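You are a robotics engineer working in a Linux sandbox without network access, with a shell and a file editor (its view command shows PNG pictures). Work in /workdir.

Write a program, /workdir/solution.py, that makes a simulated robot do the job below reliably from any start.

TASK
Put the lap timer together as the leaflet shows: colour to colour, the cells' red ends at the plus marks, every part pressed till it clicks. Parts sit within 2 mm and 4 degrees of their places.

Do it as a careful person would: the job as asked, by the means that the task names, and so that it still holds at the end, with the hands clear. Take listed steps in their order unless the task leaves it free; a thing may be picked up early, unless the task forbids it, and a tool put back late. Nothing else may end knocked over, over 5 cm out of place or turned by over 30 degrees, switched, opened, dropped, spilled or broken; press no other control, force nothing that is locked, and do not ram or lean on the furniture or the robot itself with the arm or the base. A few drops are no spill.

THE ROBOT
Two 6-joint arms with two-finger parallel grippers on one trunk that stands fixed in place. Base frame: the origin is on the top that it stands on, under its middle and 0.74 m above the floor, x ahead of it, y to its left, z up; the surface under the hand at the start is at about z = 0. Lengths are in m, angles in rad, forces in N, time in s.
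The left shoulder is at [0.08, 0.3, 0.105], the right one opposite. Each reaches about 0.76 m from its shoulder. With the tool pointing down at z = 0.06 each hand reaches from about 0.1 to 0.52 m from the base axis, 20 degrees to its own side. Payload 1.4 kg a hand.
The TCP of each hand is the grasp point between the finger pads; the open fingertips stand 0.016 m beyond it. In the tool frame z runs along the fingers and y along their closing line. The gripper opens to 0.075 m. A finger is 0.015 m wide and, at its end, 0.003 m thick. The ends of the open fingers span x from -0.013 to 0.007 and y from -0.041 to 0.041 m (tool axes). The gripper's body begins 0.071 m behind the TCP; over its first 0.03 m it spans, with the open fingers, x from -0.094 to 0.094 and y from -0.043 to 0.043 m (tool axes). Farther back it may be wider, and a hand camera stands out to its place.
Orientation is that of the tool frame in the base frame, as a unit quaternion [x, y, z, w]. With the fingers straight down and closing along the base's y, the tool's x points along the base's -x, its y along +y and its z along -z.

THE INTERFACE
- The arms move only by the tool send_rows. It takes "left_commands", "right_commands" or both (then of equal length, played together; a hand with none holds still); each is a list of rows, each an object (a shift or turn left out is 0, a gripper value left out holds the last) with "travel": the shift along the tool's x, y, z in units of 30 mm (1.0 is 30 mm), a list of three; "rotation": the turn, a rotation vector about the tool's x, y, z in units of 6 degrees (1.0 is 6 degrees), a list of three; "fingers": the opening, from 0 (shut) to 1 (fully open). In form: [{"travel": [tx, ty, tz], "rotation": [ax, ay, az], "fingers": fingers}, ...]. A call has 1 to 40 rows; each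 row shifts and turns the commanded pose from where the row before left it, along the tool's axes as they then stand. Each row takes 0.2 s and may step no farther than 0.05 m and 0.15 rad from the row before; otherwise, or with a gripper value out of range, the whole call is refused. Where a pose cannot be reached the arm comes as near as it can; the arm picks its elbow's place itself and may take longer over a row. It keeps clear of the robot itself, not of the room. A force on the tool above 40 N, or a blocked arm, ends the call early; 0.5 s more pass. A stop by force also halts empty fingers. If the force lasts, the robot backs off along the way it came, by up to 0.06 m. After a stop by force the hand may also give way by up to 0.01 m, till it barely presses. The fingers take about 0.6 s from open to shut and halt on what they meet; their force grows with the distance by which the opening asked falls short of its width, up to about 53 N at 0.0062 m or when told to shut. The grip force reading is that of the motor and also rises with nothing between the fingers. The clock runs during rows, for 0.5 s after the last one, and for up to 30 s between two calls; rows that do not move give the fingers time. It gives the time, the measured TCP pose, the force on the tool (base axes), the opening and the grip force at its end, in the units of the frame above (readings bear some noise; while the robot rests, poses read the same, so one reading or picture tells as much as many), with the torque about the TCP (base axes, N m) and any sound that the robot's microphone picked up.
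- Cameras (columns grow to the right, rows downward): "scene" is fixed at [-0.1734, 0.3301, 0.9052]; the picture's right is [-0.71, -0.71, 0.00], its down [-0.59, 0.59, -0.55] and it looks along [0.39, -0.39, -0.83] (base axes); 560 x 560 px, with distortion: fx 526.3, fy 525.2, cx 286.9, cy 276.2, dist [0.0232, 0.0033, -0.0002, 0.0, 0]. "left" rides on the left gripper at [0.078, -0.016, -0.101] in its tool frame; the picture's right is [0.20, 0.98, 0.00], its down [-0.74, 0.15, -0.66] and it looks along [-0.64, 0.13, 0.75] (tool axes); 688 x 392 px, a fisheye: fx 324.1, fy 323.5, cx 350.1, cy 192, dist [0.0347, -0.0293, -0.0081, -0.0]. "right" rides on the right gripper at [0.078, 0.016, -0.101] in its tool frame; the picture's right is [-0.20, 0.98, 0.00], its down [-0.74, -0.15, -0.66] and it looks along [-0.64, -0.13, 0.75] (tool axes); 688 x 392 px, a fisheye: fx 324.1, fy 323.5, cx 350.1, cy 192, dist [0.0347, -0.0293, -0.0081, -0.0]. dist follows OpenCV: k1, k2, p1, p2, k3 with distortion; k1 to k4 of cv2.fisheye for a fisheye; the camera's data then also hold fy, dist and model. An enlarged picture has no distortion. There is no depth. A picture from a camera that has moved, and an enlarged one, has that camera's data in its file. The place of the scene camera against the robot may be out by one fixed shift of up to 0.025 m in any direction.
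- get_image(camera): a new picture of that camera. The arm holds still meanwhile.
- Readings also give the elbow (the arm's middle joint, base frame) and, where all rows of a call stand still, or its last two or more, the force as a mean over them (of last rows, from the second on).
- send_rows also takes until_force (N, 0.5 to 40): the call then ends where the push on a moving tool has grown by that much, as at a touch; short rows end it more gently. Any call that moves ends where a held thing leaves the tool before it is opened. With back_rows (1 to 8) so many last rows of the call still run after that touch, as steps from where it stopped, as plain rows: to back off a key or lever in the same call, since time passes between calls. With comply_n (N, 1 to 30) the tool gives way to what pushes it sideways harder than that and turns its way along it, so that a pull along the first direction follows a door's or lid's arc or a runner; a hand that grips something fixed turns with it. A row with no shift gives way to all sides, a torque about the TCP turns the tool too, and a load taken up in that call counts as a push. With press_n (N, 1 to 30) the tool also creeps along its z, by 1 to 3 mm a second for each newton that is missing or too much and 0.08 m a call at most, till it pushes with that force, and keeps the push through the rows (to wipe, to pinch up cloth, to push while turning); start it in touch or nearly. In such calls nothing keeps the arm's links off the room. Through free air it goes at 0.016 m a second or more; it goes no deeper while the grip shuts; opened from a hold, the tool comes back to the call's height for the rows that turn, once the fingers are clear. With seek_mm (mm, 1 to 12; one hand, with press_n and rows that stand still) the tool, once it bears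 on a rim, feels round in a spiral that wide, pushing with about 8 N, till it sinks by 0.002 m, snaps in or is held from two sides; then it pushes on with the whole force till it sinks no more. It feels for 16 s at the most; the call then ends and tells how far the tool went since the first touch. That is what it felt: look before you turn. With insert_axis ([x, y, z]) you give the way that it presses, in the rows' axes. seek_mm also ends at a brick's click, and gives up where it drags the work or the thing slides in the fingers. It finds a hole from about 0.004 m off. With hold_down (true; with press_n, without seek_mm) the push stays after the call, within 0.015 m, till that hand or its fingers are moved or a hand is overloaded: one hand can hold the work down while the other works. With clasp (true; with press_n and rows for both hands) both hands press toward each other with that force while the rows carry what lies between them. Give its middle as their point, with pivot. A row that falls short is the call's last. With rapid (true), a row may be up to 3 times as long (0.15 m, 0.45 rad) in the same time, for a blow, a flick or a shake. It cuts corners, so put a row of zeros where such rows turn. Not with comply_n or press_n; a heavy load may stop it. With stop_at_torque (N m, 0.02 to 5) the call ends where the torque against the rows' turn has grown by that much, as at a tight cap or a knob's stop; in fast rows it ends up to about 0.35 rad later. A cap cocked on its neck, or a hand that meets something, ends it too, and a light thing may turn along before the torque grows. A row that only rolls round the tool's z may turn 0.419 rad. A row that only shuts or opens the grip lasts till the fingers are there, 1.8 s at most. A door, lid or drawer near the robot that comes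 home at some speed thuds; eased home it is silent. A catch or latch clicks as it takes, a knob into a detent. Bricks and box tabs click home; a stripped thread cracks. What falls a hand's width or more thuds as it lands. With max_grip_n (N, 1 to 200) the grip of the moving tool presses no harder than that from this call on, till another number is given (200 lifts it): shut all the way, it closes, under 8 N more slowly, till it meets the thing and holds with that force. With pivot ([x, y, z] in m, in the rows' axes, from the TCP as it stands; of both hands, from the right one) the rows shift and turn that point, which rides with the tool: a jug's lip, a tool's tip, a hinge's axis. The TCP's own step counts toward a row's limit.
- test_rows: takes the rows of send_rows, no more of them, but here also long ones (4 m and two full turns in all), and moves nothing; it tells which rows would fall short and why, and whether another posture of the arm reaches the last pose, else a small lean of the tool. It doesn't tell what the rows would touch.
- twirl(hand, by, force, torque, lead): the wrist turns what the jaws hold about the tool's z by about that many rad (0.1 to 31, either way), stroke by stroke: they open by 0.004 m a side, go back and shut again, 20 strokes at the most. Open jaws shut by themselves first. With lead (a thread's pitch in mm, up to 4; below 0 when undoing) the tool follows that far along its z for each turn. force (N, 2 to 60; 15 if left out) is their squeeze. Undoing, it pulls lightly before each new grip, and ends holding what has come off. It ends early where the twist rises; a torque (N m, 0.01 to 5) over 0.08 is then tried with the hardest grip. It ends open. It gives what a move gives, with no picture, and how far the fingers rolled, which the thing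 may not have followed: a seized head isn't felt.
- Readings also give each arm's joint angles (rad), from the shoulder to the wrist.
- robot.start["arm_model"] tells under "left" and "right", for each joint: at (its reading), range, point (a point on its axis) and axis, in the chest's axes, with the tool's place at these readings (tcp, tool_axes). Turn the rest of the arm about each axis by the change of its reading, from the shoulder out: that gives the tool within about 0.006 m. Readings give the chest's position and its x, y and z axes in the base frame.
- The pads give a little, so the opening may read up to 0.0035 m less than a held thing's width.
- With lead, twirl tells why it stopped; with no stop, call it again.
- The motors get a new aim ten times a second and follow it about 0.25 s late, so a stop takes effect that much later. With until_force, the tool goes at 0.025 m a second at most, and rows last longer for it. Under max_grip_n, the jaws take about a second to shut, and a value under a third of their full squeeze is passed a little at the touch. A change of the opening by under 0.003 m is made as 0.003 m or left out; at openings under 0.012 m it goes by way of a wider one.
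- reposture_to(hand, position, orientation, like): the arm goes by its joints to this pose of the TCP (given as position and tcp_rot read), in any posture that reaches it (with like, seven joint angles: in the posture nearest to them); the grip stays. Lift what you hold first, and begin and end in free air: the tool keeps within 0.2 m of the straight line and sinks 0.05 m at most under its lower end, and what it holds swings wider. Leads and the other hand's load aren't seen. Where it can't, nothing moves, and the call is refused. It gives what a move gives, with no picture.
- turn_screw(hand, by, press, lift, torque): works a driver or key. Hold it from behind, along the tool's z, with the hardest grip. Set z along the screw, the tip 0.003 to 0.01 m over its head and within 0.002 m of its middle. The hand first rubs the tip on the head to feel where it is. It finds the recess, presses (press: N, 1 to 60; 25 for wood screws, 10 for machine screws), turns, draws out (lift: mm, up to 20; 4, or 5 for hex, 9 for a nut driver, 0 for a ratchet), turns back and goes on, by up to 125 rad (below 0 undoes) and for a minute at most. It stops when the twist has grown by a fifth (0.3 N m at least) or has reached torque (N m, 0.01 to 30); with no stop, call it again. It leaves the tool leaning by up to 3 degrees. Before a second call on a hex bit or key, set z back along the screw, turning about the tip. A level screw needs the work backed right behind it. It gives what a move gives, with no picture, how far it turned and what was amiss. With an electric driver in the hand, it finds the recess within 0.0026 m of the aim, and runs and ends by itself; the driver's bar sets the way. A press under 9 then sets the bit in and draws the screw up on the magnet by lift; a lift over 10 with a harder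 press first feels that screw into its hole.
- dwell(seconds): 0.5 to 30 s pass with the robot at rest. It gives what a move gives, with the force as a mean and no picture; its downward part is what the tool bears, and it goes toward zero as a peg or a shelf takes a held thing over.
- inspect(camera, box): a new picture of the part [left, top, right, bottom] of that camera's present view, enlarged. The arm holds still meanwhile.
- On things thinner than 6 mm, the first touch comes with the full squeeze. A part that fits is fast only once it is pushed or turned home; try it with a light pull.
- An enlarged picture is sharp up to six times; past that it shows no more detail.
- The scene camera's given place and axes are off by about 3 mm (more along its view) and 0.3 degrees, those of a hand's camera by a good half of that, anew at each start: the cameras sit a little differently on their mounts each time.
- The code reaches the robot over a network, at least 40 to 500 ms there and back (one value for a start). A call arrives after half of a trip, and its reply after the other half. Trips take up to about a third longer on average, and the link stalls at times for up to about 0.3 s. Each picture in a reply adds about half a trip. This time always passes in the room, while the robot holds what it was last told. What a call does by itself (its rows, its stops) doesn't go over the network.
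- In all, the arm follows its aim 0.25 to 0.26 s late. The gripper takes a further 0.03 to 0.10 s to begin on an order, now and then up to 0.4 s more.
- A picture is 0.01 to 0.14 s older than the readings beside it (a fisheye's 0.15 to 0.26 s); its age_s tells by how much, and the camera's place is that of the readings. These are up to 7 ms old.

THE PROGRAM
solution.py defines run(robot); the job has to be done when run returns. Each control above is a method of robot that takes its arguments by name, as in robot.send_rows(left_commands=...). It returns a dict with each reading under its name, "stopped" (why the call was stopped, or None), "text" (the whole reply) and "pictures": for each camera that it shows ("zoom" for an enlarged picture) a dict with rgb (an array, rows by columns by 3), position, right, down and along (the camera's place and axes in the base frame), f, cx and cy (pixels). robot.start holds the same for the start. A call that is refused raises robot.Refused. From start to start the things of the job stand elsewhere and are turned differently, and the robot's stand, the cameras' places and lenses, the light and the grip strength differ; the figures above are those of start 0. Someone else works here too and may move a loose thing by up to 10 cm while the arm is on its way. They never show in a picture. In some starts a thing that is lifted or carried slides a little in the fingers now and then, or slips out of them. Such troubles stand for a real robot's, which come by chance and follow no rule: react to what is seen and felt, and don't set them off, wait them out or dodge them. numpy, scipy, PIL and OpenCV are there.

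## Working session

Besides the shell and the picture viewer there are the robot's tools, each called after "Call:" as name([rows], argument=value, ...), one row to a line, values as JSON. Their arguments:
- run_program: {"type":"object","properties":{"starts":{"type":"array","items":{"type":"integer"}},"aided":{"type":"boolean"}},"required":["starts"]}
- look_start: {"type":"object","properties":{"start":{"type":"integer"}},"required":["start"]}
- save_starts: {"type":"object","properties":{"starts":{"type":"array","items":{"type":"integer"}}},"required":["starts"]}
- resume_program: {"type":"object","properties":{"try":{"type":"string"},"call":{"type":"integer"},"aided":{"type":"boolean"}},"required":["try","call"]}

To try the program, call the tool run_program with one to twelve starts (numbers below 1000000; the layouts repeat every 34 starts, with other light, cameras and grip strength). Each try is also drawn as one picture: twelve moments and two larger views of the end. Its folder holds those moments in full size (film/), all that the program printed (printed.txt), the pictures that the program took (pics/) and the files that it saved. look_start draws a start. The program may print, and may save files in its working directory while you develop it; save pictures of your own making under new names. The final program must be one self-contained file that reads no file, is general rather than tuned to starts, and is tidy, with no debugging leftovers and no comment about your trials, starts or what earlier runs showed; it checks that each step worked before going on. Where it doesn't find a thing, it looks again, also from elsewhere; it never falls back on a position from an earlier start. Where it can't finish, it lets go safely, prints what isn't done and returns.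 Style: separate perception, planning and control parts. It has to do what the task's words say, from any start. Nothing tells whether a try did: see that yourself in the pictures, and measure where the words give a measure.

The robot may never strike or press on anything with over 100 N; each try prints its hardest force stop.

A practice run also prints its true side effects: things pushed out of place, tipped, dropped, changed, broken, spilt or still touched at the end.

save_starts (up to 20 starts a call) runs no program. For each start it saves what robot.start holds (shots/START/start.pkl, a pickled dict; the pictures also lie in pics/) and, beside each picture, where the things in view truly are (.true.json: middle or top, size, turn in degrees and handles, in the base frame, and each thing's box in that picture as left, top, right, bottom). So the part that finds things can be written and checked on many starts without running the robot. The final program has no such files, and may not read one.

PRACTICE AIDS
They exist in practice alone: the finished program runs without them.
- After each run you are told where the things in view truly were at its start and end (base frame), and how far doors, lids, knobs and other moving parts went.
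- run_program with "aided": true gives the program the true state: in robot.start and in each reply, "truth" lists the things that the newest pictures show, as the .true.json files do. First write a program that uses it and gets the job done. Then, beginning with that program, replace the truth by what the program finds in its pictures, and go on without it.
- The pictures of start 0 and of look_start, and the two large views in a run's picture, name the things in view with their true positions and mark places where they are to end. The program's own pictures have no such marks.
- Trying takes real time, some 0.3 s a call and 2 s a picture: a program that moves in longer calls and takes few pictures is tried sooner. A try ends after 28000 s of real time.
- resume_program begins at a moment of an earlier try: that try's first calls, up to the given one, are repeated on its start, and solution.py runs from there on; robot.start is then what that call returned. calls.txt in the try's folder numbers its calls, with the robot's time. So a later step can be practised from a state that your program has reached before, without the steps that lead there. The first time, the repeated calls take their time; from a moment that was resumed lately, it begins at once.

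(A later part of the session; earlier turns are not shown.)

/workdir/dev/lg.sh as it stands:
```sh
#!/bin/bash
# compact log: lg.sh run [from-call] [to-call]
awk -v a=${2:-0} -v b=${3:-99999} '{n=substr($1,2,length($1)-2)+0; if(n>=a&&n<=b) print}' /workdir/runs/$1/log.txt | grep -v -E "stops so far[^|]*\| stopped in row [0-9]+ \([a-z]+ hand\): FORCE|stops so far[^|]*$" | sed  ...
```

```bash
cd /workdir && cat src/a_geometry.py src/b_things.py
```

```text
import contextlib
import functools
import itertools

import cv2
import numpy as np
from scipy.optimize import least_squares
from scipy.spatial import ConvexHull
from scipy.spatial.transform import Rotation

cv2.setNumThreads(1)

MM = 1e-3
DEG = np.pi / 180
X, Y, Z = np.eye(3)


# ======================================================================================
# Geometry: poses are 4 x 4 matrices, lengths are in m unless a name or note says mm
# ======================================================================================

def turn(vector):
    return cv2.Rodrigues(np.asarray(vector, float))[0]


def turn_vector(rotation):
    return Rotation.from_matrix(rotation[:3, :3]).as_rotvec()


def pose_of(rotation=np.eye(3), position=(0, 0, 0)):
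    pose = np.eye(4)
    pose[:3, :3], pose[:3, 3] = rotation, position
    return pose


def shift(vector):
    return pose_of(position=vector)


def spin(vector):
    return pose_of(turn(vector))


def spin_about(point, vector):
    return shift(point) @ spin(vector) @ shift(-point)


def flat_pose(x, y, angle):
    return pose_of(turn(angle * Z), (x, y, 0))


def inverse(poses):
    result = np.zeros(np.shape(poses))
    result[..., :3, :3] = np.swapaxes(poses[..., :3, :3], -1, -2)
    result[..., :3, 3:] = -result[..., :3, :3] @ poses[..., :3, 3:]
    result[..., 3, 3] = 1
    return result


def carry(poses, points):
    """Points (one, or an array of them) as placed by a pose or by each of many poses."""
    points = np.asarray(points, float)
    origin = poses[..., :3, 3] if points.ndim == 1 else poses[..., None, :3, 3]
    return points @ np.swapaxes(poses[..., :3, :3], -1, -2) + origin


def spins(axis, angles):
    """Poses that turn by each of these angles about the x (0), y (1) or z (2) axis."""
    poses = np.zeros(np.shape(angles) + (4, 4)) + np.eye(4)
    i, j = (axis + 1) % 3, (axis + 2) % 3
    poses[..., i, i] = poses[..., j, j] = np.cos(angles)
    poses[..., j, i] = np.sin(angles)
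    poses[..., i, j] = -poses[..., j, i]
    return poses


def raised(poses, height):
    return shift(height * Z) @ poses


def over(pose, heights):
    return np.array([raised(pose, height) for height in heights])


def evenly(count):
    return np.arange(count) * 2 * np.pi / count


def unit(vectors):
    vectors = np.asarray(vectors, float)
    return vectors / np.maximum(np.linalg.norm(vectors, axis=-1, keepdims=True), 1e-12)


def length(vector):
    return float(np.linalg.norm(vector))


def nudged(pose, twist):
    """The pose shifted by twist[:3] and turned about its own origin by twist[3:] (outer axes)."""
    return pose_of(turn(twist[3:]) @ pose[:3, :3], pose[:3, 3] + twist[:3])


def difference(pose, reference):
    """The twist that takes the reference to the pose."""
    return np.r_[pose[:3, 3] - reference[:3, 3], turn_vector(pose[:3, :3] @ reference[:3, :3].T)]


def turn_between(a, b):
    """The least turn, as a vector, that takes direction a to direction b."""
    axis = np.cross(a, b)
    return unit(axis) * np.arctan2(length(axis), np.dot(a, b))


def angle_between(a, b):
    return length(turn_between(a, b))


def frame_from(z_axis, x_hint):
    z_axis = unit(z_axis)
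    y_axis = unit(np.cross(z_axis, x_hint))
    return np.stack([np.cross(y_axis, z_axis), y_axis, z_axis], -1)


def between(start, end, share):
    return nudged(start, share * difference(end, start))


def gaps_to_segment(points, start, end):
    """Distances from points to a segment; all three may be arrays of matching shape."""
    span, offset = end - start, points - start
    along = np.clip(np.sum(offset * span, -1) / np.maximum(np.sum(span * span, -1), 1e-12), 0, 1)
    return np.linalg.norm(offset - along[..., None] * span, axis=-1)


def heading(vector):
    return float(np.arctan2(vector[1], vector[0]))


def wrapped(angle):
    return (angle + np.pi) % (2 * np.pi) - np.pi


# name: hue and half its spread (degrees), least and most saturation, least and most brightness
COLOURS = {
    "red": (0, 13, 0.45, 2.0, 0.12, 2.0),
    "orange": (22, 9, 0.66, 2.0, 0.15, 2.0),
    "yellow": (51, 14, 0.56, 2.0, 0.12, 2.0),
    "green": (130, 28, 0.50, 2.0, 0.08, 2.0),
    "pale green": (130, 32, 0.33, 2.0, 0.08, 2.0),
    "blue": (214, 18, 0.45, 2.0, 0.10, 2.0),
    "purple": (268, 22, 0.30, 2.0, 0.12, 2.0),
    "navy": (218, 25, 0.25, 2.0, 0.04, 2.0),
    "slate": (0, 999, -1.0, 0.36, -1.0, 0.45),
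    "brass": (42, 14, 0.53, 2.0, 0.08, 2.0),
    "board": (135, 55, -1.0, 2.0, 0.06, 2.0),
    "black": (0, 999, -1.0, 2.0, -1.0, 0.36),
    "gloss": (0, 999, -1.0, 2.0, -1.0, 0.42),
    "white": (0, 999, -1.0, 0.25, 0.25, 2.0),
    "grey": (0, 999, -1.0, 0.26, 0.12, 2.0),
    "wood": (33, 10, 0.26, 0.60, 0.15, 2.0),
    "steel": (0, 999, -1.0, 2.0, -1.0, 2.0),
    "any": (0, 999, -1.0, 2.0, -1.0, 2.0),
    "shaded red": (3, 15, 0.45, 2.0, 0.10, 2.0),
    "shaded yellow": (45, 18, 0.62, 2.0, 0.12, 2.0),
    "shaded green": (118, 42, 0.46, 2.0, 0.06, 2.0),
    "shaded pale green": (115, 48, 0.24, 2.0, 0.06, 2.0),
    "shaded gloss": (0, 999, -1.0, 2.0, -1.0, 0.54),
    "shaded blue": (214, 24, -1.0, 2.0, 0.08, 2.0),
    "shaded purple": (272, 28, -1.0, 2.0, 0.10, 2.0),
}
GLARING = {  # as above, for a face that mirrors a lamp
    "red": (2, 14, 0.2, 2.0, 0.7, 2.0),
    "yellow": (56, 9, 0.16, 2.0, 0.75, 2.0),
    "green": (125, 40, 0.16, 2.0, 0.6, 2.0),
    "blue": (208, 26, 0.2, 2.0, 0.6, 2.0),
    "purple": (275, 32, 0.16, 2.0, 0.65, 2.0),
    "slate": (245, 50, 0.06, 2.0, 0.04, 2.0),
}
COLOUR_INDEX = {name: i for i, name in enumerate(COLOURS)}
COLOUR_TABLE = np.array(list(COLOURS.values()), np.float32)
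GLARE_TABLE = np.array([GLARING.get(name.split()[-1], limits) for name, limits in COLOURS.items()], np.float32)
GREY, STEEL, ANY = (COLOUR_INDEX[name] for name in ("grey", "steel", "any"))
SHADED = np.array([COLOUR_INDEX.get(f"shaded {name}", index) for name, index in COLOUR_INDEX.items()])


class Solid:
    """A convex piece of one colour. Its edges are sought in pictures only if it is `traced`."""

    def __init__(self, colour, points, traced=True, bevel=0.0, creases=False):
        self.colour, self.traced, self.bevel, self.creases = colour, traced, bevel * MM, creases
        self.points = np.asarray(points, float) * MM
        self.profile, self.frame = None, np.eye(4)  # of a rod: its measures, and the axes in which they hold
        hull = ConvexHull(self.points)
        self.planes = hull.equations[np.unique(hull.equations.round(6), axis=0, return_index=True)[1]]
        self.edges = []
        for face, neighbours in enumerate(hull.neighbors):
            for corner, other in enumerate(neighbours):
                normals = hull.equations[[face, other], :3]
                if face < other and normals[0] @ normals[1] < 0.999:
                    self.edges.append([*self.points[np.delete(hull.simplices[face], corner)], *normals])

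    def placed(self, pose):
        solid = Solid(self.colour, carry(pose, self.points) / MM, self.traced, self.bevel / MM, self.creases)
        if self.profile is not None:
            solid.profile, solid.frame, solid.edges = self.profile, pose @ self.frame, []
        return solid


def block(colour, xs, ys, zs, **options):
    """A box between these bounds (mm)."""
    return Solid(colour, list(itertools.product(xs, ys, zs)), **options)


def rod(colour, radii, zs, at=(0, 0), **options):
    """A cylinder or cone along z (mm)."""
    radii = np.broadcast_to(radii, 2)
    solid = Solid(colour, [(at[0] + 1.01 * r * np.cos(a), at[1] + 1.01 * r * np.sin(a), z)
                           for r, z in zip(radii, zs) for a in evenly(16)], **options)
    solid.profile, solid.edges = np.r_[at, radii, zs] * MM, []
    return solid


class Shape:
    """A rigid thing made of solids."""

    def __init__(self, solids):
        self.solids = solids
        self.points = np.vstack([s.points for s in solids])
        self.middle = (self.points.min(0) + self.points.max(0)) / 2
        self.radius = float(np.linalg.norm(self.points - self.middle, axis=1).max())
        self.planes = np.vstack([s.planes for s in solids])
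        self.starts = np.cumsum([0] + [len(s.planes) for s in solids[:-1]])
        self.plane_owner = np.repeat(np.arange(len(solids)), [len(s.planes) for s in solids])
        self.colours = np.array([COLOUR_INDEX[s.colour] for s in solids])
        owned = [(i, e) for i, s in enumerate(solids) if s.traced for e in s.edges]
        self.edge_owner = np.array([i for i, _ in owned], int)
        self.edges = np.array([e for _, e in owned]).reshape(-1, 4, 3)

    def cast(self, eye, rays):
        """Distance to the first solid along each ray from the eye, and which solid that is."""
        depth, which = np.full(len(rays), np.inf), np.full(len(rays), -1)
        offset = self.middle - eye
        near = np.linalg.norm(np.cross(unit(rays), offset), axis=1) < self.radius
        if near.any():
            slope = (self.planes[:, :3] @ rays[near].T).astype(np.float32)
            slope[slope == 0] = 1e-9
            t = -(self.planes[:, :3] @ eye + self.planes[:, 3]).astype(np.float32)[:, None] / slope
            enter = np.maximum.reduceat(np.where(slope < 0, t, -np.inf), self.starts)
            leave = np.minimum.reduceat(np.where(slope > 0, t, np.inf), self.starts)
            enter[(enter >= leave) | (enter <= 0)] = np.inf
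            depth[near], which[near] = enter.min(0), enter.argmin(0)
        return depth, np.where(np.isfinite(depth), which, -1)

    def tints(self, pose, eye, rays, depth, which):
        """The colours that rays meet. Faces that don't look up take their light from the table;
        steel is grey where it mirrors the room above, else of any colour."""
        spots = carry(inverse(pose), eye + rays * depth[:, None])
        heights = np.where(self.plane_owner == which[:, None], spots @ self.planes[:, :3].T + self.planes[:, 3], -1)
        normals = self.planes[heights.argmax(1), :3] @ pose[:3, :3].T
        rising = rays[:, 2] - 2 * np.sum(rays * normals, 1) * normals[:, 2]
        colours = self.colours[which]
        return np.where(colours == STEEL, np.where(rising > 0.15, GREY, ANY),
                        np.where(normals[:, 2] < 0.3, SHADED[colours], colours))

    def contour(self, eye, spacing):
        """Points on the edges that may show from the eye, their directions, owners and crease flags."""
        found = []
        if len(self.edges):
            a, b, n1, n2 = self.edges.transpose(1, 0, 2)
            facing = (np.sum(n1 * (eye - a), 1) > 0).astype(int) + (np.sum(n2 * (eye - a), 1) > 0)
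            wanted = np.array([s.creases for s in self.solids])[self.edge_owner]
            keep = (facing == 1) | ((facing == 2) & wanted)
            seen = np.linalg.norm(np.cross(b - a, unit(a - eye)), axis=1)
            counts = np.where(keep, np.round(seen / spacing), 0).astype(int)
            e = np.repeat(np.arange(len(a)), counts)
            along = (np.arange(len(e)) - (np.cumsum(counts) - counts)[e] + 1) / (counts[e] + 1)
            points, tangents = a[e] + along[:, None] * (b - a)[e], unit(b - a)[e]
            outward = (n1 + n2)[e]
            graze = unit(np.cross(tangents, points - eye))
            graze *= np.sign(np.sum(graze * outward, 1))[:, None]
            graze = np.where((facing[e] == 1)[:, None], graze, unit(outward))
            bevel = np.array([s.bevel for s in self.solids])[self.edge_owner[e], None]
            found.append((points + bevel * (graze - outward), tangents, self.edge_owner[e], facing[e] == 2))
        for index, solid in enumerate(self.solids):
            if solid.traced and solid.profile is not None:
                points, tangents = rod_contour(solid, carry(inverse(solid.frame), eye), spacing)
                found.append((carry(solid.frame, points), tangents @ solid.frame[:3, :3].T,
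                              np.full(len(points), index), np.zeros(len(points), bool)))
        return [np.concatenate(column) for column in zip(*found)]


def rod_contour(solid, eye, spacing):
    """The two flanks of a rod and the parts of its rims that border its outline."""
    x, y, r0, r1, z0, z1 = solid.profile
    local = eye - (x, y, 0)
    taper = (r1 - r0) / (z1 - z0)
    reach = r0 + taper * (local[2] - z0)
    points, tangents = [np.zeros((0, 3))], [np.zeros((0, 3))]
    if abs(reach) < length(local[:2]):
        for side in (-1, 1):
            a = heading(local) + side * np.arccos(reach / length(local[:2]))
            radial = np.array([np.cos(a), np.sin(a), 0])
            ends = np.array([r0 * radial + z0 * Z, r1 * radial + z1 * Z])
            count = int(round(length(np.cross(ends[1] - ends[0], unit(local))) / spacing))
            points.append(ends[0] + np.outer(np.arange(1, count + 1) / (count + 1), ends[1] - ends[0]))
            tangents.append(np.tile(unit(ends[1] - ends[0]), (count, 1)))
    for r, z, cap in ((r0, z0, -Z), (r1, z1, Z)):
        a = evenly(max(8, int(2 * np.pi * r / spacing)))
        radial = np.column_stack([np.cos(a), np.sin(a), 0 * a])
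        rim, tangent = r * radial + z * Z, np.cross(Z, radial)
        graze = unit(np.cross(tangent, rim - local))
        graze *= np.sign(np.sum(graze * (radial + cap), 1))[:, None]
        keep = (radial @ local > reach) != ((local[2] - z) * cap[2] > 0)
        if solid.creases:
            keep |= radial @ local > reach
        points.append((rim + solid.bevel * (graze - radial - cap))[keep])
        tangents.append(tangent[keep])
    return np.vstack(points) + (x, y, 0), np.vstack(tangents)


# ======================================================================================
# The things of the job (mm). The timer's axes: x along it from red to blue, y from the
# cells toward the receivers, z up.
# ======================================================================================

SOCKET_X = {"red": -72, "yellow": -24, "green": 24, "blue": 72}
HOLDER_X = (-62, 62)
PLATE, FLOOR, RIM, LID_HEIGHT = 13.0, 16.0, 22.3, 30.0
FAR_ROW, NEAR_ROW, PIN_ROW, SHAFT_ROW = 34, -34, 42, -40


def timer_base():
    def mark(colour, x, half_x, half_y):
        return block(colour, (x - half_x, x + half_x), (-54.2 - half_y, -54.2 + half_y), (FLOOR, FLOOR + 0.1))

    solids = [block("black", (-105, 105), (-66, 66), (3, PLATE), bevel=2),
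              block("board", (-101.4, 101.4), (-62.4, 62.4), (PLATE, FLOOR)),
              block("white", (-17.4, 17.4), (NEAR_ROW - 21.4, NEAR_ROW + 21.4), (FLOOR, RIM))]
    for colour, x in SOCKET_X.items():
        solids.append(block(colour, (x - 14.4, x + 14.4), (FAR_ROW - 20.4, FAR_ROW + 20.4), (FLOOR, RIM)))
    for x in HOLDER_X:
        solids += [mark("red", x + 26, 5.2, 1.3), mark("red", x + 26, 1.3, 5.2), mark("white", x - 26, 5.2, 1.3),
                   block("black", (x - 36, x + 36), (NEAR_ROW - 9.6, NEAR_ROW + 9.6), (FLOOR, FLOOR + 1))]
        for end in (-1, 1):
            solids.append(block("black", (x + 33 * end, x + 36 * end), (NEAR_ROW - 12.2, NEAR_ROW + 12.2),
                                (FLOOR, 30.8)))
            solids += [block("black", (x + 22 * end, x + 33 * end), (NEAR_ROW + 9.6 * k, NEAR_ROW + 12.2 * k),
                             (FLOOR, 26.9)) for k in (-1, 1)]
    return Shape(solids)


def leaflet_stand():
    def sheet(colour, half_width, low, high, front, back, **options):
        up, behind = np.array([0, 0.5, 0.866]), np.array([0, 0.866, -0.5])
        return Solid(colour, [(x, -96.5, 2) + s * up + t * behind for x in (-half_width, half_width)
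                              for s in (low, high) for t in (front, back)], **options)

    return Shape([sheet("white", 210, 0, 304, 0, 3), sheet("any", 204, 6, 298, -0.1, 0, traced=False),
                  block("grey", (-210, 210), (-94, 96.5), (0, 2), traced=False)])


BASE, LEAFLET = timer_base(), leaflet_stand()
BOARD_SPOTS = np.array(list(itertools.product(range(-90, 91, 30), range(-60, 61, 20), [RIM]))) * MM
PEG_BLOCK = Shape([block("wood", (-105, 105), (-20, 20), (0, 8), creases=True),
                   *(rod("wood", 3, (8, 22), (x, 0)) for x in SOCKET_X.values())])
CELL_REST = Shape([block("wood", (-40, 40), (-46, 46), (0, 4), creases=True),
                   *(rod("wood", 3, (4, 8), spot) for spot in itertools.product((-28, 28), (-37, -15, 15, 37)))])

PINCH = np.array([2, 0, 10]) * MM  # the point of the tool that is brought to a part's grip point
FINGERTIP = np.array([2, 0, 16.3]) * MM


class Grip:
    """The tool's pose in a part's axes, the width that it spans, and whether it may seat the part."""

    def __init__(self, pose, width, seats):
        self.pose, self.width, self.seats = pose, width, seats


def grips(closing, point, width, leans, seats=False, top=Z):
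    """Grips across one axis; they come from the part's top, leaning about that axis by these degrees."""
    found = []
    for lean, flip in itertools.product(leans, (1, -1)):
        along = turn(lean * DEG * closing) @ -top
        rotation = frame_from(along, np.cross(flip * closing, along))
        found.append(Grip(pose_of(rotation, np.array(point) * MM - rotation @ PINCH), width * MM, seats))
    return found


class Kind:
    """A sort of part: its shape, tell-tale colours, ways to lie (its upward axis) and grips.

    It may be set down in the first `placings` ways, and let go up to `topple` degrees short of them.
    It first meets the timer `entry` mm above its seat, and once it is `catch` mm above, a push brings it home;
    `button` is where it is pushed. `twins` are the poses, in its own axes, that it is easily mistaken for."""

    def __init__(self, name, solids, keys, ups, grips, entry, catch, button, placings=1, topple=0, round=False,
                 twins=()):
        self.name, self.shape, self.keys, self.grips = name, Shape(solids), keys, grips
        self.entry, self.catch, self.button = entry * MM, catch * MM, np.array(button) * MM
        self.placings, self.topple, self.round, self.twins = placings, topple, round, twins
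        self.rests = [self.lying(unit(up)) for up in ups]

    def lying(self, up):
        """The pose in which it rests on the table with this axis upward and its middle over the origin."""
        rotation = turn(turn_between(up, Z) if up[2] > -0.999 else np.pi * X)
        middle = rotation @ self.shape.middle
        return pose_of(rotation, (-middle[0], -middle[1], -(self.shape.points @ rotation[2]).min()))


ALL_ROUND, FROM_ABOVE, FROM_THE_SIDES = range(-170, 181, 10), range(-20, 21, 10), (-110, -90, -70, 70, 90, 110)


def receiver(colour):
    solids = [block(colour, (-11, 11), (-17, 17), (0, 22), bevel=1, creases=True),
              rod("brass", 3, (22, 42), (0, 8), bevel=2), rod("brass", 4, (22, 24), (0, 8), traced=False),
              block("any", (-7, 7), (-14, -1), (22, 22.1), traced=False)]
    return Kind(f"{colour} receiver", solids, [colour], [Z, X, -X, Y, -Y],
                grips(X, (0, 0, 17.5), 22, FROM_ABOVE, True) + grips(Y, (0, 0, 17.5), 34, FROM_ABOVE, True)
                + grips(Y, (0, 0, 11), 34, ALL_ROUND) + grips(X, (0, 0, 11), 22, ALL_ROUND)
                + grips(Z, (0, -9, 11), 22, FROM_THE_SIDES, top=Y),
                entry=RIM - FLOOR, catch=3, button=(0, -5, 22), placings=3, topple=24)


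def aerial(colour):
    paint = "pale green" if colour == "green" else colour
    solids = [rod("gloss", 6.9, (0, 15.8), bevel=0.3), rod(paint, 6.9, (15.8, 22)),
              rod("gloss", (6.9, 4.8), (22, 28.3)), rod("gloss", 4.8, (28.3, 48)), rod(paint, (4.8, 9), (48, 51.5)),
              rod(paint, 9, (51.5, 60)), rod(paint, 9, (60, 66), bevel=2.5)]
    return Kind(f"{colour} aerial", solids, [colour], [X + 0.04 * Z, Z, -Z],
                grips(Y, (0, 0, 57), 18, (0, 8, 16), True) + grips(Y, (0, 0, 57), 18, range(25, 71, 5))
                + grips(Y, (0, 0, 57), 18, range(80, 181, 10))
                + grips(Y, (0, 0, 14), 14, range(70, 131, 10)),
                entry=11, catch=5, button=(0, 0, 66), placings=2, round=True)


def lid():
    top = LID_HEIGHT
    solids = [block("grey", (-105, 105), (-66, 66), (0, top), bevel=1, creases=True),
              block("black", (-31.6, 31.6), (-6.6, 6.6), (top, 47.8), bevel=2),
              rod("any", 4, (top, top + 0.15), (0, SHAFT_ROW))]
    for colour, x in SOCKET_X.items():
        solids += [rod(colour, 12.75, (top, top + 0.05), (x, PIN_ROW)), rod("grey", 8, (top, top + 0.1), (x, PIN_ROW)),
                   rod("any", 4, (top, top + 0.15), (x, PIN_ROW))]
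    solids += [block("any", (x - 32, x + 32), (-58, -22), (top, top + 0.1), traced=False) for x in (-64, 64)]
    return Kind("lid", solids, [], [Z], grips(Y, (0, 0, 40), 13, range(-30, 31, 10), True), entry=20,
                catch=2.5, button=(0, 0, 47.8))


RECEIVERS = {colour: receiver(colour) for colour in SOCKET_X}
AERIALS = {colour: aerial(colour) for colour in SOCKET_X}
LID = lid()
CELL = Kind("cell", [rod("purple", 9.05, (-32.5, 21.2), bevel=0.8), rod("red", 9.05, (21.2, 32), bevel=0.8)],
            ["purple"], [X, Z, -Z],
            [grip for z in (0, -9, 9) for grip in grips(Y, (0, 0, z), 18, range(60, 121, 10), True)]
            + [grip for z in (-22, 22) for grip in grips(Y, (0, 0, z), 18, range(0, 181, 15))],
            entry=14, catch=8, button=(-9, 0, 0), topple=24, round=True)
PROCESSOR = Kind("processor",
                 [block("steel", (-13.7, 13.7), (-17.7, 17.7), (1.5, 19), bevel=0.9, creases=True),
                  block("slate", (-14, 14), (-18, 18), (0, 1.5), bevel=0.2),
                  rod("any", 3, (20.8, 39.5), (0, 6), bevel=1.5), rod("black", 3.9, (19, 20.8), (0, 6))],
                 ["grey", "navy"], [Z, X, -X, Y, -Y],
                 grips(X, (0, 0, 16.5), 28, FROM_ABOVE, True) + grips(Y, (0, 0, 16.5), 36, FROM_ABOVE, True)
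                 + grips(Y, (0, 0, 11), 36, ALL_ROUND) + grips(X, (0, 0, 11), 28, ALL_ROUND)
                 + grips(Z, (0, -11, 9.5), 19, FROM_THE_SIDES, top=Y),
                 entry=RIM - FLOOR, catch=3, button=(0, -5, 19), placings=3, topple=24,
                 twins=[spin_about(9.5 * MM * Z, np.pi * axis) for axis in (0 * X, X, Y, Z)])
KNOB = Kind("knob", [rod("orange", 11, (0, 15.8), bevel=1.2, creases=True),
                     rod("black", 3.4, (-0.1, 0), traced=False)],
            ["orange"], [Z, X, -Z], grips(Y, (0, 0, 10), 22, range(0, 31, 10), True)
            + grips(Y, (0, 0, 8), 22, range(40, 181, 10)),
            entry=10, catch=5, button=(0, 0, 15.8), placings=2, topple=24, round=True)
SMALL_KINDS = [CELL, KNOB, *RECEIVERS.values(), *AERIALS.values(), PROCESSOR]
GROUNDS = [PEG_BLOCK, CELL_REST, BASE, LID.shape]  # what a small part may lie on


class Part:
    """One part of the timer: its seat in the timer's axes, and what is known of its whereabouts."""

    def __init__(self, kind, x, y, z, rotation=np.eye(3)):
        self.kind, self.seat = kind, pose_of(rotation, np.array([x, y, z]) * MM)
        self.pose = None
        self.state = "loose"  # then "held", "placed" (on its seat but not yet home) and "seated"
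        self.troubles = self.takings = self.presses = 0


def leaflet_steps():
    """The leaflet's steps in their order; each is a list of parts."""
    deck = PLATE + LID_HEIGHT + 1
    return [[Part(RECEIVERS[colour], x, FAR_ROW, FLOOR) for colour, x in SOCKET_X.items()],
            [Part(CELL, x, NEAR_ROW, FLOOR + 10, turn(Y * np.pi / 2)) for x in HOLDER_X],
            [Part(PROCESSOR, 0, NEAR_ROW, FLOOR, turn(Z * np.pi))],
            [Part(LID, 0, 0, PLATE)],
            [Part(AERIALS[colour], x, PIN_ROW, deck + 3) for colour, x in SOCKET_X.items()],
            [Part(KNOB, 0, SHAFT_ROW, deck + 2)]]
```

```bash
cd /workdir && W=150 dev/lg.sh 024_start17 570 890 | grep -v "view\b" | grep -E "seat|heard|press|touch|prod|Trouble|take|seek|above|off by" | head -90
```

```text
[571] take yellow aerial left cost 0.1 tool [0.444 0.309 0.067] [-0.144 0.005 -0.99] w 0.018 0.032
[584] seat yellow aerial left cost 0.0 tool [0.344 0.153 0.114] [-0.135 0.008 -0.991] w 0.018 0.032
[586] off by [2.6 -0.5 0.4 -0.1 -0.8 -0.]
[590] above [-0.3 -0.3 12.8 -0.1 0. 0.]
[591] touch [-0.3 0.6 1.3 -0.1 -0.3 0.] False
[592] send_rows: heard: snap | stopped in row 3 (left hand): FORCE
[592] press 10 [-0.3 0.3 -0.6 -0.1 -0.5 -0.] True
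[598] take red aerial left cost 4.2 tool [0.466 0.399 0.018] [-0.614 0. -0.789] w 0.018 0.032
[618] take red aerial left cost 0.1 tool [0.44 0.402 0.067] [-0.144 -0.002 -0.99] w 0.018 0.032
[631] seat red aerial left cost 0.0 tool [0.347 0.202 0.114] [-0.136 -0.015 -0.991] w 0.018 0.032
[633] off by [1.4 -0.3 0.3 -0.3 -0.1 -0.]
[637] above [-1.3 0.1 12.3 0.2 -0. -0.2]
[638] touch [-1. 0.2 1.8 0.2 -0.4 -0.2] False
[639] send_rows: heard: snap, pop | stopped in row 3 (left hand): FORCE
[639] press 10 [-0.9 0.3 1.4 0.2 -0.5 -0.2] True
[650] prod touch [1.2 -0.5 0.9 -0.3 -0.4 -0.1] False
[651] press 10 [2.3 -0.9 0.6 -0. -0.6 -0.2] False
[652] press 18 [7.6 -1.1 0.2 -0.5 -2.7 -0.2] False
[653] press 28 [9.1 -1.4 -1.5 -1. -4.9 -0.1] False
[659] take green aerial left cost 6.8 tool [0.401 0.515 0.018] [-0.043 0. -0.999] w 0.014 0.028
[679] take green aerial left cost 3.6 tool [0.438 0.501 0.018] [-0.676 -0. -0.736] w 0.018 0.032
[699] take green aerial left cost 0.1 tool [0.458 0.455 0.067] [0.15 0.003 -0.989] w 0.018 0.032
[712] seat green aerial left cost 0.0 tool [0.34 0.106 0.112] [0.141 0.01 -0.99] w 0.018 0.032
[714] off by [0.7 0. 0.4 0.1 0.1 -0.]
[718] above [-0.3 0.6 13.5 0. -0. -0.]
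[719] touch [0.4 0.4 1.1 0.1 -0.2 -0.] False
[720] press 10 [0.7 1.3 0.6 0.3 -0.4 0.] False
[721] send_rows: heard: snap | stopped in row 4 (left hand): FORCE
[721] press 16 [0.1 0.8 -0.6 0.4 -0.6 -0.1] True
[727] take blue aerial left cost 5.5 tool [0.468 0.228 0.02] [0.056 -0. -0.998] w 0.018 0.032
[747] take blue aerial left cost 3.3 tool [0.439 0.256 0.018] [-0.676 0. -0.737] w 0.018 0.032
[767] take blue aerial left cost 0.2 tool [0.443 0.193 0.066] [0.28 -0.005 -0.96] w 0.018 0.032
[780] seat blue aerial left cost 0.1 tool [0.344 0.063 0.113] [0.275 -0.003 -0.962] w 0.018 0.032
[782] off by [0.1 1.2 3. -2. 0.7 0.]
[786] above [-0.1 0.6 12.3 -0. -0. -0.1]
[787] touch [-0.5 -0.6 3.3 -0.5 -0.1 -0.1] False
[788] press 10 [-0.4 -0.4 2.7 -0.5 -0.1 -0.1] False
[789] send_rows: heard: snap | stopped in row 4 (left hand): FORCE
[789] press 16 [-0.3 0. 1. -0.9 -0.1 0.2] True
[800] prod touch [0.2 -0.5 0.9 -0.6 -0.3 -0.4] False
[801] press 10 [0. -0.8 1. -0.4 -0.2 -0.3] False
[802] press 18 [0.1 0.1 0.7 -0.4 -1.1 -0.3] False
[803] press 28 [0.5 0.7 -1. -1.1 -1.9 -0.6] False
[813] prod touch [0.1 0.2 0.3 -0.3 -0.4 -0.2] False
[814] press 10 [-0.2 -0. -0.1 -0.3 -0.4 -0.3] False
[815] press 18 [-0.6 0.8 -0.3 -0.4 -0.7 -0.4] False
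[816] press 28 [-1.1 0.3 -1.8 -1.2 -1.8 -0.5] False
[826] prod touch [-0.7 -0.2 0. -0.5 -0.3 -0.] False
[827] press 10 [-1.5 -0.6 -0.7 -0.4 -0.5 -0.1] False
[828] press 18 [-1.7 -0.6 -0.9 -0.4 -0.5 -0.1] False
[829] press 28 [-2. -0.4 -1.9 -1.1 -1.6 -0.1] False
[839] prod touch [2.2 0.1 1.6 -0.2 -0.4 -0.2] False
[840] press 10 [2.7 -0.3 1.2 -0.1 -0.7 -0.2] False
[841] send_rows: heard: snap | stopped in row 4 (left hand): FORCE
[841] press 18 [2.4 0.4 -0.1 -0.2 -0.7 -0.2] True
[849] take knob left cost 0.6 tool [0.465 0.092 0.021] [-0.232 0.006 -0.973] w 0.022 0.036
[862] seat knob left cost 0.3 tool [0.263 0.129 0.063] [-0.239 -0.006 -0.971] w 0.022 0.036
[864] off by [1.3 0.5 2. 0.3 -0.2 0.]
[868] above [-0.2 -0.3 11.7 -0.1 0. 0.2]
[869] touch [-0.5 0.1 11.4 -0.2 0. 0.3] False
[871] send_rows: the left tool went since the first touch: [-0.0003, 0.0001, 0.0]
[871] seek [-0.7 0.5 10.7 -0.7 -0.5 -0.2] False
[871] Trouble: the knob did not go into its seat
[877] seat knob left cost 0.3 tool [0.261 0.13 0.063] [-0.235 -0.013 -0.972] w 0.022 0.036
[879] off by [-0.6 1.3 2. -0.3 -0.2 0.]
[883] above [-0. 0.6 12.3 0.1 -0.1 0.3]
[884] touch [-0.8 1.1 2.6 0.1 -0.2 0.2] False
[885] send_rows: heard: snap | stopped in row 3 (left hand): FORCE
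[885] press 10 [-0.2 1.1 1.2 0.1 -0.4 0.3] True
```

```bash
cd /workdir && cat src/c_arms.py src/k_control.py src/m_worker.py
```

```text
# ======================================================================================
# The robot's own build
# ======================================================================================

MIRROR = {"left": -1, "right": 1}
UPPER_ARM, FOREARM, WRIST, MOTOR, FOREARM_BEND, MOTOR_BEND = 0.264, 0.2522, 0.0739, 0.066, -0.2403, -1.74
SHOULDER, WRIST_TO_TCP = np.array([0.02, 0, 0.105]), np.array([0.044, 0, 0.1664])
LOWEST = np.array([-2.583, -1.536, 0.035, -1.536, 0.035, -2.059])
HIGHEST = np.array([3.019, 2.059, 3.054, 1.536, 3.107, 2.059])
RESTING = np.array([0, -0.85, 1.97, 1.1, np.pi / 2, 0])
FULL_OPENING = 0.075


def foot_of(side):
    return np.array([0.06, -0.3 * MIRROR[side], 0])


def chain(side, joints):
    """In the axes of the arm's foot: shoulder, elbow, forearm's end, wrist and its motor, and the tool's pose."""
    q = np.moveaxis(joints, -1, 0)
    mirror, swing = MIRROR[side], spins(2, MIRROR[side] * q[0])
    slopes = np.stack([q[1], q[1] + q[2] + FOREARM_BEND, q[1] + q[2] + q[3], q[1] + q[2] + q[3] + MOTOR_BEND], -1)
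    steps = np.stack([np.sin(slopes), 0 * slopes, np.cos(slopes)], -1) * [[UPPER_ARM], [FOREARM], [WRIST], [MOTOR]]
    knuckles = SHOULDER + np.concatenate([0 * steps[..., :1, :], np.cumsum(steps, -2)], -2)
    knuckles = knuckles @ np.swapaxes(swing[..., :3, :3], -1, -2)
    tool = swing @ spins(1, slopes[..., 2]) @ spins(0, mirror * (q[4] - np.pi / 2)) @ spins(2, mirror * q[5])
    tool[..., :3, 3] = knuckles[..., 3, :] + tool[..., :3, :3] @ WRIST_TO_TCP
    return knuckles, tool


def unchain(side, tools):
    """The joint angles for tool poses given in the axes of the arm's foot; NaN where out of reach."""
    wrist = carry(tools, -WRIST_TO_TCP)
    swing = np.arctan2(wrist[..., 1], wrist[..., 0])
    local = spins(2, -swing) @ tools
    slope = np.arctan2(local[..., 0, 2], local[..., 2, 2]) % (2 * np.pi)
    out = np.hypot(wrist[..., 0], wrist[..., 1]) - SHOULDER[0] - WRIST * np.sin(slope)
    up = wrist[..., 2] - SHOULDER[2] - WRIST * np.cos(slope)
    cosine = (out ** 2 + up ** 2 - UPPER_ARM ** 2 - FOREARM ** 2) / (2 * UPPER_ARM * FOREARM)
    bend = np.where(np.abs(cosine) < 1, np.arccos(np.clip(cosine, -1, 1)), np.nan)
    lift = np.arctan2(out, up) - np.arctan2(FOREARM * np.sin(bend), UPPER_ARM + FOREARM * cosine)
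    mirror, elbow = MIRROR[side], bend - FOREARM_BEND
    return np.stack([mirror * swing, lift, elbow, slope - lift - elbow,
                     np.pi / 2 - mirror * np.arcsin(np.clip(local[..., 1, 2], -1, 1)),
                     mirror * np.arctan2(local[..., 1, 0], local[..., 1, 1])], -1)


class Build:
    """An arm as it truly stands: the pose of its foot, and by how much its joints' readings are off."""

    def __init__(self, side, foot, offsets):
        self.side, self.foot, self.offsets = side, foot, offsets

    def joints(self, tools):
        return unchain(self.side, inverse(self.foot) @ tools)

    def tool(self, joints):
        return self.foot @ chain(self.side, joints)[1]

    def knuckles(self, joints):
        return carry(self.foot, chain(self.side, joints)[0])

    def true_pose(self, reading):
        return self.tool(unchain(self.side, shift(-foot_of(self.side)) @ reading) + self.offsets)

    def reading(self, tools):
        return shift(foot_of(self.side)) @ chain(self.side, self.joints(tools) - self.offsets)[1]

    def slack(self, joints):
        """How far the joints are from the ends of their ranges, from a straight elbow and from a wrist
        right over the shoulder; negative when out of reach."""
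        low, high = LOWEST + np.maximum(self.offsets, 0), HIGHEST + np.minimum(self.offsets, 0)
        room = np.minimum(joints - low, high - joints)
        room[..., 2] -= 0.3
        wrist = chain(self.side, joints * [0, 1, 1, 1, 1, 1])[0][..., 3, :]
        return np.nan_to_num(np.minimum(room.min(-1), 5 * (wrist[..., 0] - 0.045)), nan=-1.0)


@functools.cache
def gripper_shape(opening):
    """The fingers as their own camera sees them."""
    half = opening / MM / 2
    outline = [(7.3, 16.3, 3.3), (-3.3, 16.3, 3.3), (8.5, -8, 8.5), (-25, -8, 8.5)]
    root = [(8.5, -8, 8.5), (-25, -8, 8.5), (10, -56, 26), (-70, -56, 26)]
    solids = [Solid("any", [(x, side * (half + k * thick), z) for x, z, thick in piece for k in (0, 1)], traced=False)
              for side in (-1, 1) for piece in (outline, root)]
    reach = max(43, half + 26)
    return Shape(solids + [block("any", (-96, 10), (-reach, reach), (-90, -54), traced=False)])


def bar(start, end, radius):
    """A shape and its pose that stand for a round bar between two points."""
    axis = end - start
    return (Shape([rod("any", radius / MM, (-radius / MM, (length(axis) + radius) / MM), traced=False)]),
            pose_of(frame_from(axis, X + 0.3 * Y), start))


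def arm_bars(build, joints):
    """The arm's links and its hand as bars: start, end and radius."""
    shoulder, elbow, forearm_end, wrist, motor = build.knuckles(joints)
    hand = [((-44, 0, -166), (-44, 0, -90), 45), ((0, 0, -112), (92, 16 * MIRROR[build.side], -112), 22),
            ((-44, -35, -72), (-44, 35, -72), 58), ((-10, -40, -20), (-10, 40, -20), 38)]
    return ([(foot_of(build.side), shoulder, 0.046), (shoulder, elbow, 0.045), (elbow, forearm_end, 0.05),
             (forearm_end, wrist, 0.05), (wrist, motor, 0.038)]
            + [(*carry(build.tool(joints), np.array([a, b]) * MM), radius * MM) for a, b, radius in hand])


def stands(height):
    """The foot of the camera's post, and the plates of the arms as blocks of this height (mm)."""
    plate = Shape([block("any", (-37, 37), (-104, 104), (0, height), traced=False)])
    socket = Shape([rod("any", 52, (0, 44), traced=False), rod("any", 37, (44, 82), traced=False)])
    return [(socket, np.eye(4))] + [(plate, shift(foot_of(side))) for side in MIRROR]


POST = [(0 * Z, 0.06 * Z, 0.036), (np.array([0.01, 0, 0.06]), np.array([-0.133, 0, 0.47]), 0.024)]
PLATES, STANDS = stands(4), stands(62)  # as they look, and the room over them that no hand may enter


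# ======================================================================================
# Control
# ======================================================================================

class Trouble(Exception):
    """A step did not go as planned."""


class NoWay(Trouble):
    """No way was found for a move, so it was not begun."""


class Link:
    """The robot's controls, with its latest readings and how often a catch was heard to take or to come undone."""

    def __init__(self, robot):
        self.robot, self.readings, self.clicks, self.pops = robot, robot.start, 0, 0

    def call(self, control, **arguments):
        try:
            reply = getattr(self.robot, control)(**arguments)
        except self.robot.Refused as refusal:
            raise Trouble(f"{control} was refused: {refusal}") from refusal
        if "left_position" in reply:
            self.readings = reply
        heard = " ".join(line for line in reply["text"].splitlines() if line.startswith("heard"))
        self.clicks += heard.count("snap") + heard.count("click")
        self.pops += heard.count("pop")
        return reply


class Arm:
    """One arm. Tool poses and joint angles are the true ones; `aim` is the commanded pose, as it would read."""

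    ROW_SHIFT, ROW_TURN = 0.04, 0.125

    def __init__(self, link, rig, side):
        self.link, self.rig, self.side = link, rig, side
        self.aim, self.opening = self.reading(), FULL_OPENING

    @property
    def build(self):
        return self.rig.builds[self.side]

    def reading(self):
        return tool_reading(self.link.readings, self.side)

    def tool(self):
        return self.build.true_pose(self.reading())

    def joints(self):
        return self.build.joints(self.tool())

    def width(self):
        return self.link.readings[f"{self.side}_gripper_width"]

    def commands(self, aims, opening=None):
        poses = np.concatenate([[self.aim], aims])
        fingers = {} if opening is None else {"fingers": float(np.clip(opening / FULL_OPENING, 0, 1))}
        return {f"{self.side}_commands": [{"travel": (step[:3, 3] / 0.03).tolist(),
                                           "rotation": (turn_vector(step) / (6 * DEG)).tolist(), **fingers}
                                          for step in inverse(poses[:-1]) @ poses[1:]]}

    def play(self, aims, opening=None, **options):
        """Command these poses, one a row. Tells why the arm stopped short of the last, or None."""
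        if not np.isfinite(aims).all():
            raise Trouble("a pose is out of reach")
        for batch in np.array_split(aims, 1 + (len(aims) - 1) // 40):
            reply = self.link.call("send_rows", **self.commands(batch, opening), **options)
            self.opening = self.opening if opening is None else opening
            if reply["stopped"] or "out of reach" in reply["text"]:
                self.aim = self.reading()
                return reply["stopped"] or "a pose was out of reach"
            self.aim = batch[-1]
        return None

    def perform(self, aims):
        stopped = self.play(aims)
        if stopped:
            raise Trouble(f"the {self.side} arm was stopped: {stopped}")

    def paced(self, joints, speed):
        """Row by row poses along a list of postures, starting and ending gently."""
        poses = self.build.tool(joints)
        shifts = np.linalg.norm(np.diff(poses[:, :3, 3], axis=0), axis=1)
        turns = Rotation.from_matrix((inverse(poses[:-1]) @ poses[1:])[:, :3, :3]).magnitude()
        effort = np.r_[0, np.cumsum(np.maximum(shifts / self.ROW_SHIFT, turns / self.ROW_TURN) + 1e-9)] / speed
        rows = np.arange(int(effort[-1]) + 4)
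        steps = np.minimum(1, np.minimum(rows + 1, rows[::-1] + 0.6) / 3)
        marks = np.r_[np.cumsum(steps) / steps.sum(), 1] * effort[-1]
        return self.build.reading(self.build.tool(np.column_stack([np.interp(marks, effort, q) for q in joints.T])))

    def relax(self):
        """Reckon further rows from where the arm has come to rest."""
        if length(difference(self.aim, self.reading())[:3]) > 4 * MM:
            self.play([self.aim] * 2)
        self.aim = self.reading()

    def can_follow(self, joints):
        if not np.isfinite(joints).all():
            return False
        self.relax()
        sample = joints[np.unique(np.linspace(0, len(joints) - 1, 40).round().astype(int))]
        reply = self.link.call("test_rows", **self.commands(self.build.reading(self.build.tool(sample))))
        return "fall short" not in reply["text"]

    def follow(self, joints, speed):
        if not np.isfinite(joints).all():
            raise Trouble("a pose is out of reach")
        self.perform(self.paced(joints, speed))

    def line_to(self, goal):
        start = self.build.true_pose(self.aim)
        return self.build.joints(np.array([between(start, goal, share) for share in np.linspace(0, 1, 12)]))

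    def slide(self, goal, speed=0.5):
        """Go straight to a pose."""
        self.follow(self.line_to(goal), speed)

    def close_in(self, poses):
        """Go through these near poses one by one, each time allowing for how the arm trails."""
        for pose in poses:
            trail = difference(self.aim, self.reading())
            if length(trail[:3]) > 0.015 or length(trail[3:]) > 0.1:
                raise Trouble(f"the {self.side} arm does not follow")
            aim = nudged(self.build.reading(pose), trail)
            if not np.isfinite(aim).all():
                raise Trouble("a pose is out of reach")
            step = difference(aim, self.aim)
            rows = 2 + int(max(length(step[:3]) / 0.008, length(step[3:]) / 0.04))
            self.perform(np.array([between(self.aim, aim, share) for share in np.linspace(0, 1, rows + 1)[1:]]))

    def sink(self, depth, force):
        """Go straight down by this much, or until the push has grown by the force; True if it has."""
        tool = self.build.true_pose(self.aim)
        aims = self.build.reading(over(tool, -spaced(0, depth, 4 * MM)[1:]))
        return self.play(aims, until_force=force) is not None

    def feel_for_hole(self):
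        """Bearing on a rim, feel round for the way down."""
        self.play([self.aim] * 2, press_n=12, seek_mm=4, insert_axis=(-self.tool()[2, :3]).tolist())
        self.aim = self.reading()

    def fingers(self, opening, **options):
        self.play([self.aim], opening, **options)


# ======================================================================================
# Moving about and looking
# ======================================================================================

def lens_box(picture, local):
    """The box in a camera's own picture that holds points given in the camera's axes."""
    radius = np.maximum(np.hypot(local[:, 0], local[:, 1]), 1e-9)
    angle = np.minimum(np.arctan2(radius, local[:, 2]), 1.2)
    reach = picture["f"] * (angle if picture["model"] == "fisheye" else np.tan(angle))
    pixels = local[:, :2] * (reach / radius)[:, None] + (picture["cx"], picture["cy"])
    size = np.array(picture["rgb"].shape[1::-1])
    middle = np.clip((pixels.min(0) + pixels.max(0)) / 2, 20, size - 20)
    half = np.maximum(np.ptp(pixels, axis=0) / 2, size[0] / 12)
    return np.r_[np.maximum(middle - half, 0), np.minimum(middle + half, size)].astype(int).tolist()


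class Load:
    """A part in a hand: its pose in the tool's axes, and the width by which it is held."""

    def __init__(self, part, in_hand, width):
        self.part, self.in_hand, self.width = part, in_hand, width
        self.sure, self.tries = True, 0  # whether it was made out at the last look; how often it was to be seated


class Worker:
    """Both arms and all cameras. One arm works at a time, while the other rests."""

    def __init__(self, robot, bench):
        self.link, self.rig, self.bench = Link(robot), Rig(robot.start), bench
        self.arms = {side: Arm(self.link, self.rig, side) for side in MIRROR}
        self.lenses = robot.start["pictures"]
        self.tints = {name: [] for name in self.lenses}
        self.loads = dict.fromkeys(MIRROR)
        self.barred = {side: [] for side in MIRROR}  # tool poses that have proved out of reach

    def space(self, side, terrain=None):
        """The room that an arm has while the other one rests."""
        other = self.arms["left" if side == "right" else "right"]
        terrain = terrain or Terrain(self.bench.things() + STANDS, self.bench.table)
        bars = [(start, end, radius + 0.008) for start, end, radius in arm_bars(other.build, RESTING)]
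        return Space(self.arms[side].build, terrain, POST + bars, self.barred[side])

    def load_probes(self, side):
        load = self.loads[side]
        return load and carry(load.in_hand, shape_probes(load.part.kind.shape))

    def rest(self, sides=MIRROR):
        for side in sides:
            if np.abs(self.arms[side].joints() - RESTING).max() > 0.15:
                self.travel(side, RESTING)

    def go(self, side, joints, opening=None):
        """Bring an arm to a posture by a free way."""
        self.rest(set(MIRROR) - {side})
        self.travel(side, joints, opening)

    def travel(self, side, joints, opening=None):
        """The fingers are narrowed to the opening before the arm sets off, or widened once it is there."""
        arm, load = self.arms[side], self.loads[side]
        if opening is not None and opening < arm.opening:
            arm.fingers(opening)
        width = load.width if load else round(arm.opening, 3)
        paths = self.space(side).paths(arm.joints(), joints, width, self.load_probes(side))
        path = next(filter(arm.can_follow, itertools.islice(paths, 6)), None)
        if path is None:
            raise NoWay(f"no free way for the {side} arm")
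        arm.follow(path, 0.7 if load else 1.0)
        if opening is not None and opening > arm.opening:
            arm.fingers(opening)

    def view(self, name, middle, radius):
        """An enlarged picture of a ball of this radius."""
        lens = self.lenses[name]
        camera = (self.rig.camera(name, camera_pose(lens)) if name == "scene"
                  else self.arms[name].tool() @ self.rig.mounts[name])
        centre = carry(inverse(camera), middle)
        ring = spins(2, evenly(8))[:, :3, 0] @ frame_from(centre, X + 0.1 * Y).T
        picture = self.link.call("inspect", camera=name, box=lens_box(lens, centre + radius * ring))["pictures"]["zoom"]
        return View(picture, self.rig.camera(name, camera_pose(picture)), self.tints[name], self.own_parts(name))

    def own_parts(self, name):
        """The robot's parts, as they stand in a camera's way."""
        bars, things = list(POST), list(PLATES)
        for side, arm in self.arms.items():
            bars += arm_bars(arm.build, arm.joints())[:2 if side == name else None]
            if side == name:
                load = self.loads[side]
                things.append((gripper_shape(load.width if load else round(arm.width(), 3)), arm.tool()))
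        return things + [bar(*entry) for entry in bars]

    def shares_in_view(self, side, tools, points):
        """For each pose of the tool, the share of these points that its camera would see past the fingers and their load."""
        mount, load = self.rig.mounts[side], self.loads[side]
        rays = unit(carry(inverse(tools), points).reshape(-1, 3) - mount[:3, 3])
        slopes = rays @ mount[:3, :3]
        seen = (np.abs(slopes[:, :2]) < slopes[:, 2:] * (1.3, 0.62)).all(1)
        for shape, pose in ((gripper_shape(load.width), np.eye(4)), (load.part.kind.shape, load.in_hand)):
            seen &= np.isinf(shape.cast(carry(inverse(pose), mount[:3, 3]), rays @ pose[:3, :3])[0])
        return seen.reshape(len(tools), -1).mean(1)

    def vantages(self, side, target, distance):
        space = self.space(side)
        screens = [bar(*entry) for entry in zip(*space.bars)] + list(self.bench.fixtures.items())
        return space.viewpoints(self.rig.mounts[side], target, distance, screens)

    def face(self, target, distance, sides=MIRROR, shun=()):
        """Bring a hand's camera over a point, if may be along another line of sight than those to shun."""
        options = []
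        for side in sides:
            joints, sights, costs = self.vantages(side, target, distance)
            costs = costs + 0.15 * np.abs(joints - self.arms[side].joints()).sum(1)
            for sight in shun:
                costs += 3 * np.exp((sights @ sight - 1) / 0.1)
            options += [(costs[i], side, joints[i]) for i in np.argsort(costs)[:40:8]]
        for _, side, joints in sorted(options, key=lambda option: option[0]):
            try:
                self.go(side, joints, None if self.loads[side] else FULL_OPENING)
                return side
            except NoWay:
                continue
        raise NoWay("no camera can be brought there")

    def sight_base(self, name):
        """Look at the base and learn from it where the camera truly is; False if it isn't made out."""
        base, fresh = self.bench.base, self.rig.sighted(name) < 2
        view = self.view(name, base[:3, 3], 0.17 if fresh else 0.14)
        guesses = slide_onto(view, BASE, base, (0.15 if fresh else 0.05) * view.f)
        fit = max((Fit([view], BASE, guess, stiffness(30, 8), reach=24, count=700) for guess in guesses),
                  key=lambda fit: fit.quality)
        if fit.quality < 0.55 or fit.count < 150:
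            return False
        self.rig.learn(name, view, fit)
        self.bench.base = self.rig.base
        return True

    def calibrate(self, side):
        """Look at the base from postures that differ as much as may be."""
        taken = []
        while self.rig.sighted(side) < 6:
            joints, _, costs = self.vantages(side, self.bench.base[:3, 3], 0.27 if len(taken) < 2 else 0.2)
            if len(taken) > 14 or not len(joints):
                raise Trouble(f"the {side} camera can't make out the base")
            if taken:
                distances = np.linalg.norm((joints[:, None] - taken) * [2, 1.5, 1.5, 1, 1, 0.7], axis=2)
                costs = costs - 1.5 * np.minimum(distances.min(1), 1.6)
            taken.append(joints[np.argmin(costs)])
            try:
                self.go(side, taken[-1], FULL_OPENING)
            except NoWay:
                continue
            self.sight_base(side)
```

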